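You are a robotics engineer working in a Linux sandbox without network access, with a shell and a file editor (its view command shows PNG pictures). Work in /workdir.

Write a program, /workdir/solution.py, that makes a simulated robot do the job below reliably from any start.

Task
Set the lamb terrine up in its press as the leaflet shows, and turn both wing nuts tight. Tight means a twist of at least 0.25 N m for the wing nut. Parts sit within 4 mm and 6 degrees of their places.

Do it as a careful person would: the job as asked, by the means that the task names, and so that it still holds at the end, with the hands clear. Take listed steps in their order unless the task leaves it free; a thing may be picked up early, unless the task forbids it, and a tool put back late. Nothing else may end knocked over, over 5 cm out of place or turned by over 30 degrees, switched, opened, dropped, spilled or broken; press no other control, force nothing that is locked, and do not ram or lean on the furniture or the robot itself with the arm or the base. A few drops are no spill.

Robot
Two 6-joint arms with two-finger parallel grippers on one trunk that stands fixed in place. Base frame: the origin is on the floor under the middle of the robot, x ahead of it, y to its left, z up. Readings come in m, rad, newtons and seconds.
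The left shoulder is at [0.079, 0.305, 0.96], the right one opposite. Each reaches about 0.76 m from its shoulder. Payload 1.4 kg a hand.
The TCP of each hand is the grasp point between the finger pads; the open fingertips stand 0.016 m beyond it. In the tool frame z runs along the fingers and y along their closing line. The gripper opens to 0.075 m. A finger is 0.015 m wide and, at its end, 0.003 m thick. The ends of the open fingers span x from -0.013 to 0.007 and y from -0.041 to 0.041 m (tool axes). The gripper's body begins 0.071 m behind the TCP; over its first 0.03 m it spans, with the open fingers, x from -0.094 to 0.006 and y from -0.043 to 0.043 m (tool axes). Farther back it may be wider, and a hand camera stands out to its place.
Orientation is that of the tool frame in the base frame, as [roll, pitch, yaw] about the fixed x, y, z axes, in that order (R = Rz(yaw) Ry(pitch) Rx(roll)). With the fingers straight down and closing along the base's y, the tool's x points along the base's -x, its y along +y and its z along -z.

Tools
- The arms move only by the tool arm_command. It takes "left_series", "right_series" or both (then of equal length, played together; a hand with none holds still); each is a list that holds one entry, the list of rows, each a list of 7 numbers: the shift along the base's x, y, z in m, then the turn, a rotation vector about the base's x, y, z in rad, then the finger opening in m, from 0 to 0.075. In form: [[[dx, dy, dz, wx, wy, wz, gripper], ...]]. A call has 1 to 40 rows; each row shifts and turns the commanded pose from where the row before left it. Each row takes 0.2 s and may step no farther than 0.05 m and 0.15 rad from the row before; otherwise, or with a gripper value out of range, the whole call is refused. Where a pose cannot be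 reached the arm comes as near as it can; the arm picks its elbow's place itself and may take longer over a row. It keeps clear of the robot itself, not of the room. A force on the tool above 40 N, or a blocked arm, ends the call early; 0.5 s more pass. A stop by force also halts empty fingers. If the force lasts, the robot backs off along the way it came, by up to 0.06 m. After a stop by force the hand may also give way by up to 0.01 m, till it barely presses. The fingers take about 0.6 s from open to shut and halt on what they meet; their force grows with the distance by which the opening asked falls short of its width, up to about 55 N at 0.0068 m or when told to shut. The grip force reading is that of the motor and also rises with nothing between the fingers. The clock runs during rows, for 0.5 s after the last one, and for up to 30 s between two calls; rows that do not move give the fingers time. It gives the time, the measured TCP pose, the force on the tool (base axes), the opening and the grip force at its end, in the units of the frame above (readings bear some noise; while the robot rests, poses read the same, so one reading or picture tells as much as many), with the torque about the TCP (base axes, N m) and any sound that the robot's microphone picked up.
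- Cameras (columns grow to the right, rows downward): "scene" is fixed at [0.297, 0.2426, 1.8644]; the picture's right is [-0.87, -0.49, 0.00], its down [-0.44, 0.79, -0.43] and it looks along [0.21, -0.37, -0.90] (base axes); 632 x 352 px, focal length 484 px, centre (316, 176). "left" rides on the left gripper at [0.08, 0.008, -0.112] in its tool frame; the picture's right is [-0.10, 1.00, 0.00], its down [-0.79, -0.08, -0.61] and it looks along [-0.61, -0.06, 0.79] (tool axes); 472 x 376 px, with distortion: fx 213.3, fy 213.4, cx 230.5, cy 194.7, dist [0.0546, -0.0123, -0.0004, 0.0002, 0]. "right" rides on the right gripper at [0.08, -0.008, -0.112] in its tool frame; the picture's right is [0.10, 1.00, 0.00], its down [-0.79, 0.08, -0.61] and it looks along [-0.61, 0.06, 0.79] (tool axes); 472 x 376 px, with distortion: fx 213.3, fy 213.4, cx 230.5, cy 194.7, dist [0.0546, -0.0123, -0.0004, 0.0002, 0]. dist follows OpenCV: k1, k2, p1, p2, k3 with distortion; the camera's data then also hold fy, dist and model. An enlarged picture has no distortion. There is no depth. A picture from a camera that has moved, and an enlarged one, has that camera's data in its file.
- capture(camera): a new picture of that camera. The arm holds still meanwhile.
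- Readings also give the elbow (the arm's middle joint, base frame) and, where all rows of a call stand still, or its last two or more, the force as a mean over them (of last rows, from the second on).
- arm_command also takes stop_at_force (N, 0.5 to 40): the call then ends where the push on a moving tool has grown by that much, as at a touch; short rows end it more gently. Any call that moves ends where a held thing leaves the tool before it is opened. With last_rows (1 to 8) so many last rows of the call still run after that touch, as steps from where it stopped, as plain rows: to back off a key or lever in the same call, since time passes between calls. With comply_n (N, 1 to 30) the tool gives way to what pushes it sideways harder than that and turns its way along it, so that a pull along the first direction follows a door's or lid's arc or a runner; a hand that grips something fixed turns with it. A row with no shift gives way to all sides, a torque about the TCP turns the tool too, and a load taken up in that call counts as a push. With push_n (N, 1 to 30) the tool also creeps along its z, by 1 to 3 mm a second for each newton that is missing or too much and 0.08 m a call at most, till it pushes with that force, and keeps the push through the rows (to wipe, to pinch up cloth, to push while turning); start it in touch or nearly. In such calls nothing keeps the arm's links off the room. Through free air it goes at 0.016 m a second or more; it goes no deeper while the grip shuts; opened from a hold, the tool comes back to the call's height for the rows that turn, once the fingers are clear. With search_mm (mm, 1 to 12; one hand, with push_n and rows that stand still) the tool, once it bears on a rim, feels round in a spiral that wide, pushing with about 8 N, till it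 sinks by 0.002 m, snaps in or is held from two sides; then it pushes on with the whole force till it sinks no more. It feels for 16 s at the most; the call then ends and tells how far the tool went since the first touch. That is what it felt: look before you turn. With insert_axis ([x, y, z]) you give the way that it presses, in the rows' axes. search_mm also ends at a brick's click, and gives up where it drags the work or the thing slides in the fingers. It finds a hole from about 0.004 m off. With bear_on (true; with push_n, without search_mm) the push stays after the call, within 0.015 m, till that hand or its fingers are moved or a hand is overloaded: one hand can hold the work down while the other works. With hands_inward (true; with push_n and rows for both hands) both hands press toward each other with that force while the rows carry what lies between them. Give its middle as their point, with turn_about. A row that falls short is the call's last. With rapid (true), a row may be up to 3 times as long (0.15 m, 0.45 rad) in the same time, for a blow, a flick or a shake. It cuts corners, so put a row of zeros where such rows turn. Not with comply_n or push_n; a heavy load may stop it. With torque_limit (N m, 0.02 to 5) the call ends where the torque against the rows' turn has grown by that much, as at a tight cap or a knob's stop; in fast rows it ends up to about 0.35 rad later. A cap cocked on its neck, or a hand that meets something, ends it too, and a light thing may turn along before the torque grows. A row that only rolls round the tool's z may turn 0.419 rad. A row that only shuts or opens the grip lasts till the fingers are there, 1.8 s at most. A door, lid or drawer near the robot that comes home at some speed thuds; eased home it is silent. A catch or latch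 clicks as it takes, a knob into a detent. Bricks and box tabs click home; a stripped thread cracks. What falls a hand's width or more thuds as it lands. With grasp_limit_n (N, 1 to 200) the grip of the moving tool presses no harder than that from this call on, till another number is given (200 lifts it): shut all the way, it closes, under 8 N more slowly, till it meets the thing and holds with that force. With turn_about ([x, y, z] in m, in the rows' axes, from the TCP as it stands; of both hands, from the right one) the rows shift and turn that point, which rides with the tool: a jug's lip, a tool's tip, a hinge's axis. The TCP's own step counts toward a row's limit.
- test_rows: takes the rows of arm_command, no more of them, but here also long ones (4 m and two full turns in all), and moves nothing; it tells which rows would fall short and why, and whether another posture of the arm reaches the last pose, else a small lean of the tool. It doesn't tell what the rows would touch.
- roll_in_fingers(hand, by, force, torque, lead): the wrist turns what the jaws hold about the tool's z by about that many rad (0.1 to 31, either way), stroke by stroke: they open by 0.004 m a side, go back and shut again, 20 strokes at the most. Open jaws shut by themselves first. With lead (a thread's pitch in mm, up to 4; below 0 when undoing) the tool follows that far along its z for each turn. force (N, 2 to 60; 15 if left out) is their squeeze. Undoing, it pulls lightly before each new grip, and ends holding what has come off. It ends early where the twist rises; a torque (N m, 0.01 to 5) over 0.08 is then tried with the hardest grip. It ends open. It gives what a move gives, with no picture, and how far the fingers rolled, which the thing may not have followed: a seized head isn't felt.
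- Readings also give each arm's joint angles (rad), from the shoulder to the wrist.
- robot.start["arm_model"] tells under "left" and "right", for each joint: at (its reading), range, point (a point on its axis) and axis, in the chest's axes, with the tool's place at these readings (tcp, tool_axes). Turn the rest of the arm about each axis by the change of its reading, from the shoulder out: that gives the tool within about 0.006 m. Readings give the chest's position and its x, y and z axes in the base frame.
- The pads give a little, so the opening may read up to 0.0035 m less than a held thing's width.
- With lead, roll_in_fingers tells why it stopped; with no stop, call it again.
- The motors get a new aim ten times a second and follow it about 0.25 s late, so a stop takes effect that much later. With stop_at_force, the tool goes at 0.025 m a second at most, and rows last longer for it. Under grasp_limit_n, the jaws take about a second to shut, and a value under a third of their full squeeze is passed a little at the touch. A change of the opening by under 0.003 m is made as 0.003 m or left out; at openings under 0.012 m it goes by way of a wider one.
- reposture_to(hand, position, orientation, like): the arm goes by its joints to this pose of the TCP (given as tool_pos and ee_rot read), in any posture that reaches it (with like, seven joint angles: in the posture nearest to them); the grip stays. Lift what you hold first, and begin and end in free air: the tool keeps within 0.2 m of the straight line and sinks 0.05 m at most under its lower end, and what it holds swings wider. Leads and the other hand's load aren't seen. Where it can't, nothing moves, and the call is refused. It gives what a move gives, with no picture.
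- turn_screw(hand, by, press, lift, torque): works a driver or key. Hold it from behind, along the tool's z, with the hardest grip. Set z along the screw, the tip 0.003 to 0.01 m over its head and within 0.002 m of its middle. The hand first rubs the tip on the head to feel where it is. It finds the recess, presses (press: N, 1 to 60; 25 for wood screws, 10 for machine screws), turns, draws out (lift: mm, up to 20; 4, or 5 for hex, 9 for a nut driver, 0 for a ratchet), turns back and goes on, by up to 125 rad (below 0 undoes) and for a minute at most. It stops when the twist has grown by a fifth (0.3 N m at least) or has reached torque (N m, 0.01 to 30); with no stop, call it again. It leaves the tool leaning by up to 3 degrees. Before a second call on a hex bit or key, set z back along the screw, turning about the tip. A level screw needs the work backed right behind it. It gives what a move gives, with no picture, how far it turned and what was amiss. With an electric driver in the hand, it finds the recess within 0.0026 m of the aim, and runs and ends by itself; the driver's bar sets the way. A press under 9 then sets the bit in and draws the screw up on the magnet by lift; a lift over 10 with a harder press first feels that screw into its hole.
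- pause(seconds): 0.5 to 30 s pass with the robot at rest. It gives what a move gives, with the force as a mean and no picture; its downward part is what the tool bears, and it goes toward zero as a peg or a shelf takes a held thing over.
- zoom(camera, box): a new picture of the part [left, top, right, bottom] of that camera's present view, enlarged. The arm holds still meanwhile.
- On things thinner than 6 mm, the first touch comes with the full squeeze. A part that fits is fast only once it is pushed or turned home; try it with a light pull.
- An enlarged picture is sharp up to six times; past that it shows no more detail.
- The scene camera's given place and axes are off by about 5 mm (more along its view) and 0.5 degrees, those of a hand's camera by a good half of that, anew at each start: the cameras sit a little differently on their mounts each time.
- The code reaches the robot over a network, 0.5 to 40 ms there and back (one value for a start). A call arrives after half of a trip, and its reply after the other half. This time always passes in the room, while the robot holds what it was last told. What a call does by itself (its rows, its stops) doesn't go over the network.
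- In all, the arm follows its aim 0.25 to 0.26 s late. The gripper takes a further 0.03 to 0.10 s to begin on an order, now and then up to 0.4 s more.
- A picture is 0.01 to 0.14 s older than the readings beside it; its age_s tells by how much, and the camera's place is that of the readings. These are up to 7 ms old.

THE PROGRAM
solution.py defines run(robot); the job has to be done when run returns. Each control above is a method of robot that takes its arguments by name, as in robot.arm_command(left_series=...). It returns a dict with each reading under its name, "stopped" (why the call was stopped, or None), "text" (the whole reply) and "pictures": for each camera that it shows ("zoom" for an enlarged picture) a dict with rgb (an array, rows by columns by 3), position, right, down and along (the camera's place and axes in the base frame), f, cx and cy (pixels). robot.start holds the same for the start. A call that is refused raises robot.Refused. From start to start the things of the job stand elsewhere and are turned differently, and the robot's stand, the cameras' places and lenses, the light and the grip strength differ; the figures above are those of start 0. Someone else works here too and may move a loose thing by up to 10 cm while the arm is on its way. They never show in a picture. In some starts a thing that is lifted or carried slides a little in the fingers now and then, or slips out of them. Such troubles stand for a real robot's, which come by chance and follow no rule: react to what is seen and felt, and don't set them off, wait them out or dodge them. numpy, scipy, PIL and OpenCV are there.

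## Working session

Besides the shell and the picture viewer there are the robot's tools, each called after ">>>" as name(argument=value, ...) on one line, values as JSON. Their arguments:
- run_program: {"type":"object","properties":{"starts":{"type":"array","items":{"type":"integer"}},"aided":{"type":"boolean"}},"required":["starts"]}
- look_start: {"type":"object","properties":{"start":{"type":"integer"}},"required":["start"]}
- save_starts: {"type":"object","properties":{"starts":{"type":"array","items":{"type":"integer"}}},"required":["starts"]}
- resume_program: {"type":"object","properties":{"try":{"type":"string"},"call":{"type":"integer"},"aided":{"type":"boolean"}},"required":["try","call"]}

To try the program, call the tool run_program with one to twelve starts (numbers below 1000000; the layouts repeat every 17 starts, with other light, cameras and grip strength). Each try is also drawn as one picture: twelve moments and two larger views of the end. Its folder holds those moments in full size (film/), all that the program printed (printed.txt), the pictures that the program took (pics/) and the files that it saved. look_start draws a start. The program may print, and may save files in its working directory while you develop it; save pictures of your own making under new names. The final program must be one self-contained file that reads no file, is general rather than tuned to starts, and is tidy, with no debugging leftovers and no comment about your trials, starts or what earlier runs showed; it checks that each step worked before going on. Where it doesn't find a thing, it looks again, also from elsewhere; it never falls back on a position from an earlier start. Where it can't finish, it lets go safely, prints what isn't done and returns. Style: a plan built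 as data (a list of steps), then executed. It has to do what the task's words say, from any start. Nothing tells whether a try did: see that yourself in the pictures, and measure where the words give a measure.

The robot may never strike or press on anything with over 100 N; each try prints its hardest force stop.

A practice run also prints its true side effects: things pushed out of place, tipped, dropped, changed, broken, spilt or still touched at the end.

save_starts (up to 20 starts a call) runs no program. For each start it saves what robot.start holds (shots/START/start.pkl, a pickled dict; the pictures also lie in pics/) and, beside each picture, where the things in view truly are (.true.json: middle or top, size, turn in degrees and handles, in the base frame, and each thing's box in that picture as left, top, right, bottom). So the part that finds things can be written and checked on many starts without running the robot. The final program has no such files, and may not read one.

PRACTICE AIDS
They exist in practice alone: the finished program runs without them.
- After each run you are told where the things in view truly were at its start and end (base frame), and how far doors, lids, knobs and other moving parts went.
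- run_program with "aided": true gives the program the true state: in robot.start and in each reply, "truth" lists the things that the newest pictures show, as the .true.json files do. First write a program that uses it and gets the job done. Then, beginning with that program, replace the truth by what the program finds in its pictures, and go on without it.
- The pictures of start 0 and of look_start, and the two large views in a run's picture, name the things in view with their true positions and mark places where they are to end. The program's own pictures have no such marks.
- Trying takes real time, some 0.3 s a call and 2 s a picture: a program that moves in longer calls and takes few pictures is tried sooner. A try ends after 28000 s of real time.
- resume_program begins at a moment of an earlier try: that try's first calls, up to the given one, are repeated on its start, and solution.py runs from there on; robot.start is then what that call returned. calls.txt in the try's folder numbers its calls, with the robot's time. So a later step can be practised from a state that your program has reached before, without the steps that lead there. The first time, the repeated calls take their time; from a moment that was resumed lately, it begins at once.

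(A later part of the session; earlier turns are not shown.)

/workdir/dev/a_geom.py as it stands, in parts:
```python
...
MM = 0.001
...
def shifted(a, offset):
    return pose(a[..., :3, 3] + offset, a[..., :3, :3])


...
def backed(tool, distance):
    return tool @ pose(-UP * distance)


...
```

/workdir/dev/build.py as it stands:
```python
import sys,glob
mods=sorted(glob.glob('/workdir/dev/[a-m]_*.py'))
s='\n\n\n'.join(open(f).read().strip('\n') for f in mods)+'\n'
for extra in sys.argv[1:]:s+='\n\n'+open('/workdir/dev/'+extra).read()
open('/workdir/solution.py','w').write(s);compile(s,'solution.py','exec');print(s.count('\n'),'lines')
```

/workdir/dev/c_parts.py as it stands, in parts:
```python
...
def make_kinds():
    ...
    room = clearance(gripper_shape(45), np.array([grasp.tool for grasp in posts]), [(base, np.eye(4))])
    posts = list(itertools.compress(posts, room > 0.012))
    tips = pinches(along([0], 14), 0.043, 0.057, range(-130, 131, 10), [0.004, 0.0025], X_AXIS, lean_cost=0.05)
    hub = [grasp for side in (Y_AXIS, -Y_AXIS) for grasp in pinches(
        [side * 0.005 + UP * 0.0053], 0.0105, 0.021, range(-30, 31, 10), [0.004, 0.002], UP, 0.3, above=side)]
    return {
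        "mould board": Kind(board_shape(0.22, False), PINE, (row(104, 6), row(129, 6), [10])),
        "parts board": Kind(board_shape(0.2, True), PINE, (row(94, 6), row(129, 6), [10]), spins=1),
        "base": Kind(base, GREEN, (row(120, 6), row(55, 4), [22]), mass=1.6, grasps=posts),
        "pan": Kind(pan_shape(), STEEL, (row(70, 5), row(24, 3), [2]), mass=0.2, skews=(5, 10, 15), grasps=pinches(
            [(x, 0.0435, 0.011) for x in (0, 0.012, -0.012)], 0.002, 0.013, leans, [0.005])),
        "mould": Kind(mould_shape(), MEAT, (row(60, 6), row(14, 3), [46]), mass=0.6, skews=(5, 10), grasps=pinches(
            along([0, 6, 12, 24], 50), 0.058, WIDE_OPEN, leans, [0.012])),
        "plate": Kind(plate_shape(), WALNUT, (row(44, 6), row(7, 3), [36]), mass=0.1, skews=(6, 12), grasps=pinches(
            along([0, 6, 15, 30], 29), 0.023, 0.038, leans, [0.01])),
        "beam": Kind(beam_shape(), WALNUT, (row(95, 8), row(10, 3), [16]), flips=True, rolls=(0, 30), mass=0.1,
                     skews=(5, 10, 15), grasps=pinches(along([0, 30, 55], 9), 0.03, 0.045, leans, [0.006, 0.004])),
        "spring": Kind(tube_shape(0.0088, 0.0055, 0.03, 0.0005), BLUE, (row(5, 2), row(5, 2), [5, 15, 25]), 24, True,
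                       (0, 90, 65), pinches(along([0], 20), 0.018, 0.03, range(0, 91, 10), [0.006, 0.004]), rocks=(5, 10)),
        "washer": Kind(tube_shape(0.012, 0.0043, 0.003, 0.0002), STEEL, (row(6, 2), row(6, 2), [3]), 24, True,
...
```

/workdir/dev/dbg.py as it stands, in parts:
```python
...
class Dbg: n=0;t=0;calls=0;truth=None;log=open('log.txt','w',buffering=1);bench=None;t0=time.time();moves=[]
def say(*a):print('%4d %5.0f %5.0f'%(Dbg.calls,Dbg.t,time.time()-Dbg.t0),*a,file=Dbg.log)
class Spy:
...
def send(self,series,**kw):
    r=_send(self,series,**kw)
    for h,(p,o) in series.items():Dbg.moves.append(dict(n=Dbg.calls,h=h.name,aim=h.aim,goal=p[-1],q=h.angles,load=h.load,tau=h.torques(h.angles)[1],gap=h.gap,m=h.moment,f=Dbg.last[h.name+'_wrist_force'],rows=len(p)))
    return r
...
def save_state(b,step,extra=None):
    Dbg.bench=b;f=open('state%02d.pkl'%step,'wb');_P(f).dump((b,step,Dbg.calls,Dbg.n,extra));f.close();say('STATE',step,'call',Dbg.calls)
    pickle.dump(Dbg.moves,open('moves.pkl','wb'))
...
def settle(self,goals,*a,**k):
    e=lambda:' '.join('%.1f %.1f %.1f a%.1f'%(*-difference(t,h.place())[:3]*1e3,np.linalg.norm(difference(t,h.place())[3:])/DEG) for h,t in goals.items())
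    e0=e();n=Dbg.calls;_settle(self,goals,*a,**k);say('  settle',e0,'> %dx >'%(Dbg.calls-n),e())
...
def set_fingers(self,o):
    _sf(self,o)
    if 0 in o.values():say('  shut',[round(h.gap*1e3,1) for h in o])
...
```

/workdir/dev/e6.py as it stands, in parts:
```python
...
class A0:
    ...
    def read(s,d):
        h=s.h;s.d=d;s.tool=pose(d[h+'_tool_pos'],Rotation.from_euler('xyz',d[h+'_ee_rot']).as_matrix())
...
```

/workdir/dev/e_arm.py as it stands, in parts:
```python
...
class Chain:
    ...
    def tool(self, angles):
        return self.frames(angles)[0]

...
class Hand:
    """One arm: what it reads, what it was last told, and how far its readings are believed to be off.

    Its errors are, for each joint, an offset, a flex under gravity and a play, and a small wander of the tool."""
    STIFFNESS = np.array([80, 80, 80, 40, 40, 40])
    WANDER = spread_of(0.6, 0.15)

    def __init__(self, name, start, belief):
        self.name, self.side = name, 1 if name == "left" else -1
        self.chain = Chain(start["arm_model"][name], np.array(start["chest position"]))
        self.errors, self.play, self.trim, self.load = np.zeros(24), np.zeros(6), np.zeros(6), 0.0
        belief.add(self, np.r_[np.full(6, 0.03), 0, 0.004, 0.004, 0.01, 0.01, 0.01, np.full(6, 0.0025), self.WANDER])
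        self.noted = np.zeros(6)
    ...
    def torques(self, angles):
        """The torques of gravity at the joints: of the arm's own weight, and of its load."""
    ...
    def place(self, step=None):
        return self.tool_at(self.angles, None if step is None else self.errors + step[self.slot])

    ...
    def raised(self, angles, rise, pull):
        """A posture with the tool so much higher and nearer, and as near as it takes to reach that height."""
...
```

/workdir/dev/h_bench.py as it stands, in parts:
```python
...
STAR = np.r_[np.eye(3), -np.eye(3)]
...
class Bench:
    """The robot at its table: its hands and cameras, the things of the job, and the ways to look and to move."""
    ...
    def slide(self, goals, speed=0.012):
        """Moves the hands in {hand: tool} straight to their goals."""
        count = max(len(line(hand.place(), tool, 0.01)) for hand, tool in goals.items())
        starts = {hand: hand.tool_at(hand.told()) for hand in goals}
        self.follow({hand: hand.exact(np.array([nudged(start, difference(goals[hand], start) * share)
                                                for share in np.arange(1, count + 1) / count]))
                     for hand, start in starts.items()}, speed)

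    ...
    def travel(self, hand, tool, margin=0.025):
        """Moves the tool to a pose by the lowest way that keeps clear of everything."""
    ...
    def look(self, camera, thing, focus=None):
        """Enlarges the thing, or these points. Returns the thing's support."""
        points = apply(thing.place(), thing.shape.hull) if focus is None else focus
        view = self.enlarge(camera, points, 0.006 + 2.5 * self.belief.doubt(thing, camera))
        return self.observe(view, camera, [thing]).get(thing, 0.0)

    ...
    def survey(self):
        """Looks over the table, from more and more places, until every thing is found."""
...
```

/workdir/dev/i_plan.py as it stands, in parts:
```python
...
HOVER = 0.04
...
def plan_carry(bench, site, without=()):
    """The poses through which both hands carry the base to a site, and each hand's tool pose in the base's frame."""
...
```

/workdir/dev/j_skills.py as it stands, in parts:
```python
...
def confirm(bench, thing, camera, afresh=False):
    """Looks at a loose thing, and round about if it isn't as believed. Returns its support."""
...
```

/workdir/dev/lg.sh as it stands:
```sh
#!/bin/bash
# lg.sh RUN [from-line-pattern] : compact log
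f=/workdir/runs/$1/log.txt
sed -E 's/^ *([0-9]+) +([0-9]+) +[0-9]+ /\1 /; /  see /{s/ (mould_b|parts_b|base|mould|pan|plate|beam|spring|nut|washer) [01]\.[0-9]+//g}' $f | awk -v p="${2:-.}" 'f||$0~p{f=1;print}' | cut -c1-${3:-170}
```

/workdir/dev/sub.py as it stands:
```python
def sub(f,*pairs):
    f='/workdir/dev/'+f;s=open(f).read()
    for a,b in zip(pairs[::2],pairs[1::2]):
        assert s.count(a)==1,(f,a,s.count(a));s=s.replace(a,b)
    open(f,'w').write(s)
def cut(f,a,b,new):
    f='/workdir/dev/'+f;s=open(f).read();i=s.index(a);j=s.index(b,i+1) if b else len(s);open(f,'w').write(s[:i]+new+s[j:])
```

```bash
cd /workdir/dev
python - <<'E'
from sub import *
sub('e_arm.py','[80, 80, 80, 40, 40, 40]','[80, 80, 80, 10, 10, 10]')
sub('c_parts.py','mass=1.6','mass=2.0','mass=0.6','mass=0.5')
E
cat > r3.py <<'E'
def run(robot):
    b=bench=Bench(Spy(robot));b.survey();base=b.base
    path,holds=plan_carry(b,shifted(base.place(),[-.15,0,0]),b.things)
    def tools(place, distance=0.0):return {hand: backed(place @ hold, distance) for hand, hold in holds.items()}
    bench.set_fingers(dict.fromkeys(holds, 0.045))
    for hand in holds:
        bench.travel(hand, tools(base.place(), HOVER)[hand]);confirm(bench, base, hand.camera)
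    bench.slide(tools(base.place()))
    for hand in holds:bench.look(hand.camera, base, hand.place()[:3, 3] + 0.07 * STAR)
    bench.settle(tools(base.place()), 1.2 * MM);bench.set_fingers(dict.fromkeys(holds, 0))
    save_state(b,0)
    q0={h:h.angles for h in holds};z0={h:h.read[:3,3] for h in holds}
    def go(loads,rise=0,**kw):
        ser={}
        for h in holds:
            h.trim=np.zeros(6);h.load=1.0;d=h.torques(q0[h])[1]/h.STIFFNESS;h.load=0
            ser[h]=([h.raised(q0[h],r,0)-d*l for l,r in zip(loads,np.broadcast_to(rise,len(loads)))],0)
        t=Dbg.t;r=b.send(ser,**kw)
        say('load %.2f>%.2f in %d'%(loads[0],loads[-1],len(loads)),'dt %.1f'%(Dbg.t-t),[('lag %.0f'%(np.linalg.norm(h.chain.tool(ser[h][0][-1])[:3,3]-h.read[:3,3])*1e3),((h.read[:3,3]-z0[h])*1e3).round(),np.round(Dbg.last[h.name+'_wrist_force'][2])) for h in holds]);return r
    def down(l):go(np.linspace(l,0,12))
    l=0
    for l in np.arange(.2,1.45,.1):
        if go([l-.05,l]):l=0;break
    down(l)
    for n in (6,12,30):
        r=go(np.linspace(0,1.3,n+1)[1:])
        if not r:
            r=go([1.3,1.3]) or go([1.31,1.32,1.3]) or go([1.3]*10,np.linspace(.003,.03,10)) or go([1.3]*10,np.linspace(.027,0,10))
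        down(0 if r else 1.3)
E
python build.py dbg.py r3.py
```

```text
2279 lines
```

>>> run_program(starts=[0])

```text
start 0: the program ran to its end; ended at 122 s after 57 calls; force stops 0; side effects: press base is still touched; picture: runs/011_start0/film.png
truly, at the start (base frame, m): press base middle [0.739, -0.085, 0.816], turned -97.0 degrees; drip pan middle [0.57, 0.065, 0.748], turned -90.0 degrees; terrine mould middle [0.474, 0.037, 0.77], turned 93.0 degrees; pressing plate middle [0.515, -0.077, 0.758], turned 0.0 degrees; press beam middle [0.583, -0.275, 0.748], turned -90.0 degrees; press spring middle [0.625, -0.139, 0.745], turned -56.0 degrees; thick washer middle [0.515, -0.31, 0.749], turned 90.0 degrees; press spring middle [0.5, -0.214, 0.755], turned -15.0 degrees; thick washer middle [0.515, -0.37, 0.749], turned 90.0 degrees; wing nut middle [0.413, -0.129, 0.742], turned -114.0 degrees; wing nut middle [0.442, -0.398, 0.748], turned 125.0 degrees; spout cap middle [0.442, 0.31, 0.748], turned 90.0 degrees; goat cheese round middle [0.417, 0.523, 0.748], turned 90.0 degrees; mixing wheel middle [0.442, 0.225, 0.754], turned 90.0 degrees; shaker lid middle [0.527, 0.318, 0.766], turned 90.0 degrees; drying board middle [0.487, 0.27, 0.739], turned -90.0 degrees
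truly, at the end (base frame, m): press base middle [0.738, -0.077, 0.816], turned -96.0 degrees; drip pan middle [0.57, 0.065, 0.748], turned -90.0 degrees; terrine mould middle [0.474, 0.037, 0.77], turned 93.0 degrees; pressing plate middle [0.515, -0.077, 0.758], turned 0.0 degrees; press beam middle [0.583, -0.275, 0.748], turned -90.0 degrees; press spring middle [0.625, -0.139, 0.745], turned -56.0 degrees; thick washer middle [0.515, -0.31, 0.749], turned 90.0 degrees; press spring middle [0.5, -0.214, 0.755], turned -15.0 degrees; thick washer middle [0.515, -0.37, 0.749], turned 90.0 degrees; wing nut middle [0.413, -0.129, 0.742], turned -114.0 degrees; wing nut middle [0.442, -0.398, 0.748], turned 125.0 degrees; terrine press leaflet middle [0.964, -0.22, 0.863], turned -91.0 degrees; shaker beaker middle [0.63, 0.22, 0.796], turned -90.0 degrees; press parts board middle [0.515, -0.275, 0.743], turned -90.0 degrees; mould board middle [0.515, 0.025, 0.735], turned -90.0 degrees; gravy shaker leaflet middle [0.944, 0.22, 0.863], turned -90.0 degrees
```

```bash
cd /workdir/dev; ./lg.sh 011_start0 shut 220 | grep -v TEXT | sed 's/array//g;s/np.float64//g'
```

```text
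43   shut [7.0, 6.7]
43 STATE 0 call 43
44 load 0.15>0.20 in 2 dt 1.1 [('lag 29', ([ 1., -1.,  1.]), (-4.0)), ('lag 26', ([0., 0., 0.]), (2.0))]
45 load 0.25>0.30 in 2 dt 0.9 [('lag 43', ([1., 0., 2.]), (-6.0)), ('lag 39', ([ 1., -1.,  1.]), (-2.0))]
46 load 0.35>0.40 in 2 dt 0.9 [('lag 59', ([ 1., -1.,  1.]), (-1.0)), ('lag 52', ([ 1., -1.,  2.]), (-5.0))]
47 load 0.45>0.50 in 2 dt 0.9 [('lag 73', ([ 1., -1.,  3.]), (-6.0)), ('lag 65', ([ 1., -1.,  2.]), (-4.0))]
48 load 0.55>0.60 in 2 dt 1.0 [('lag 87', ([ 1., -2.,  4.]), (-9.0)), ('lag 79', ([ 1., -1.,  2.]), (-4.0))]
49 load 0.65>0.70 in 2 dt 0.9 [('lag 103', ([1., 0., 3.]), (-1.0)), ('lag 91', ([ 2., -0.,  3.]), (-7.0))]
50 STOPPED stopped in row 2 (left hand): the arm was blocked; the commanded pose is now the measured one
50 load 0.75>0.80 in 2 dt 1.6 [('lag 122', ([-2., -2., -0.]), (2.0)), ('lag 108', ([ 0., -0.,  0.]), (0.0))]
51 load 0.00>0.00 in 12 dt 3.0 [('lag 1', ([-0., -1., -0.]), (1.0)), ('lag 0', ([-0., -0.,  0.]), (-0.0))]
52 STOPPED stopped in row 6 (left hand): the arm was blocked; the commanded pose is now the measured one
52 load 0.22>1.30 in 6 dt 2.2 [('lag 193', ([5., 1., 4.]), (2.0)), ('lag 174', ([0., 2., 1.]), (-1.0))]
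53 load 0.00>0.00 in 12 dt 2.9 [('lag 2', ([ 1.,  1., -1.]), (1.0)), ('lag 3', ([0., 3., 0.]), (-1.0))]
54 STOPPED stopped in row 12 (left hand): the arm was blocked; the commanded pose is now the measured one
54 load 0.11>1.30 in 12 dt 3.7 [('lag 198', ([ 9.,  3., -2.]), (1.0)), ('lag 174', ([6., 4., 0.]), (1.0))]
55 load 0.00>0.00 in 12 dt 3.0 [('lag 5', ([-0.,  5., -2.]), (2.0)), ('lag 7', ([ 2.,  6., -1.]), (-3.0))]
56 STOPPED stopped in row 20 (left hand): the arm was blocked; the commanded pose is now the measured one
56 load 0.04>1.30 in 30 dt 4.9 [('lag 204', ([ 8.,  1., -8.]), (1.0)), ('lag 174', ([ 9.,  3., -1.]), (0.0))]
57 load 0.00>0.00 in 12 dt 2.9 [('lag 5', ([-1.,  4., -3.]), (3.0)), ('lag 6', ([ 2.,  6., -1.]), (-2.0))]
```

```bash
cd /workdir; ls -la dev runs | head -100
```

```text
dev:
total 276
drwxr-xr-x 2 agent agent  4096 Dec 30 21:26 .
drwxr-xr-x 8 agent agent  4096 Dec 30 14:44 ..
-rw-r--r-- 1 agent agent  3309 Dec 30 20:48 a_geom.py
-rw-r--r-- 1 agent agent  8685 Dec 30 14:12 b_shape.py
-rw-r--r-- 1 agent agent   303 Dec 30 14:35 build.py
-rw-r--r-- 1 agent agent 11565 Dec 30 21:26 c_parts.py
-rw-r--r-- 1 agent agent  2908 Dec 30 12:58 cal1.py
-rw-r--r-- 1 agent agent  2812 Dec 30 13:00 cal2.py
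-rw-r--r-- 1 agent agent   893 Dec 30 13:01 cal3.py
-rw-r--r-- 1 agent agent  2075 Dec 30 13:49 cal4.py
-rw-r--r-- 1 agent agent   822 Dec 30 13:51 cal5.py
-rw-r--r-- 1 agent agent 13136 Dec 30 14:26 d_view.py
-rw-r--r-- 1 agent agent  5173 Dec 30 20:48 dbg.py
-rw-r--r-- 1 agent agent  2246 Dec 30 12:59 dims.py
-rw-r--r-- 1 agent agent  1104 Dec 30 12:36 e1.py
-rw-r--r-- 1 agent agent  1313 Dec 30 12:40 e2.py
-rw-r--r-- 1 agent agent  1837 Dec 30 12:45 e3.py
-rw-r--r-- 1 agent agent  1833 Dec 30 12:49 e4.py
-rw-r--r-- 1 agent agent  2174 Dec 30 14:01 e5.py
-rw-r--r-- 1 agent agent  1836 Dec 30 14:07 e6.py
-rw-r--r-- 1 agent agent 10029 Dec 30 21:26 e_arm.py
-rw-r--r-- 1 agent agent  9270 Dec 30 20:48 f_belief.py
-rw-r--r-- 1 agent agent  5610 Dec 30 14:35 g_find.py
-rw-r--r-- 1 agent agent 16197 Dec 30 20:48 h_bench.py
-rw-r--r-- 1 agent agent 18049 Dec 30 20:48 i_plan.py
-rw-r--r-- 1 agent agent 13681 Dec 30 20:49 j_skills.py
-rw-r--r-- 1 agent agent  1385 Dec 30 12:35 kin.py
-rwxr-xr-x 1 agent agent   289 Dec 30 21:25 lg.sh
-rw-r--r-- 1 agent agent  1035 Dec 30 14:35 lib.py
-rw-r--r-- 1 agent agent  1488 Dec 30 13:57 m1.py
-rw-r--r-- 1 agent agent  1654 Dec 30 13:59 m2.py
-rw-r--r-- 1 agent agent   813 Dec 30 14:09 m3.py
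-rw-r--r-- 1 agent agent  2182 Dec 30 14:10 m4.py
-rw-r--r-- 1 agent agent   649 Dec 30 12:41 mont.py
-rw-r--r-- 1 agent agent  1499 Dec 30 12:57 ov0.py
-rw-r--r-- 1 agent agent   325 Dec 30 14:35 r1.py
-rw-r--r-- 1 agent agent   726 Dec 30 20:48 r2.py
-rw-r--r-- 1 agent agent  1672 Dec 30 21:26 r3.py
-rw-r--r-- 1 agent agent   335 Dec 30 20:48 sub.py
-rw-r--r-- 1 agent agent  1482 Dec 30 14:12 t1.py
-rw-r--r-- 1 agent agent  1020 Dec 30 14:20 t2.py
-rw-r--r-- 1 agent agent   870 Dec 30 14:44 t3.py
-rw-r--r-- 1 agent agent  2085 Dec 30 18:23 t4.py
-rw-r--r-- 1 agent agent   284 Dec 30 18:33 t5.py
-rw-r--r-- 1 agent agent  1262 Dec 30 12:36 x0.py
-rw-r--r-- 1 agent agent  1812 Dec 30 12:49 x1.py

runs:
total 128
drwxr-xr-x 32 agent agent 4096 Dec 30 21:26 .
drwxr-xr-x  8 agent agent 4096 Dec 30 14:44 ..
drwxr-xr-x  4 agent agent 4096 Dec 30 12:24 001_start0
drwxr-xr-x  4 agent agent 4096 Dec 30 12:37 003_start5
drwxr-xr-x  4 agent agent 4096 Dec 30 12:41 004_start12
drwxr-xr-x  4 agent agent 4096 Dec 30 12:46 005_start5
drwxr-xr-x  4 agent agent 4096 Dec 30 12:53 006_start10
drwxr-xr-x  4 agent agent 4096 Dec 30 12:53 006_start7
drwxr-xr-x  4 agent agent 4096 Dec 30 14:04 007_start1
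drwxr-xr-x  4 agent agent 4096 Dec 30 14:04 007_start7
drwxr-xr-x  4 agent agent 4096 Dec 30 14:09 008_start17
drwxr-xr-x  4 agent agent 4096 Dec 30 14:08 008_start18
drwxr-xr-x  4 agent agent 4096 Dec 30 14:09 008_start19
drwxr-xr-x  4 agent agent 4096 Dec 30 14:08 008_start20
drwxr-xr-x  4 agent agent 4096 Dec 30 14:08 008_start21
drwxr-xr-x  4 agent agent 4096 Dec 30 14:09 008_start22
drwxr-xr-x  4 agent agent 4096 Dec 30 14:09 008_start23
drwxr-xr-x  4 agent agent 4096 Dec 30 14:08 008_start24
drwxr-xr-x  4 agent agent 4096 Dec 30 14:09 008_start25
drwxr-xr-x  4 agent agent 4096 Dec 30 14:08 008_start26
drwxr-xr-x  4 agent agent 4096 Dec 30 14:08 008_start27
drwxr-xr-x  4 agent agent 4096 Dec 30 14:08 008_start28
drwxr-xr-x  4 agent agent 4096 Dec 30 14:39 009_start29
drwxr-xr-x  4 agent agent 4096 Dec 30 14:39 009_start30
drwxr-xr-x  4 agent agent 4096 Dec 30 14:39 009_start31
drwxr-xr-x  4 agent agent 4096 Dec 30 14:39 009_start32
drwxr-xr-x  4 agent agent 4096 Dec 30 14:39 009_start33
drwxr-xr-x  4 agent agent 4096 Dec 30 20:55 010_start1
drwxr-xr-x  4 agent agent 4096 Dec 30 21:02 010_start12
drwxr-xr-x  4 agent agent 4096 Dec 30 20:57 010_start3
drwxr-xr-x  4 agent agent 4096 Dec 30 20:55 010_start7
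drwxr-xr-x  4 agent agent 4096 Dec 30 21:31 011_start0
```

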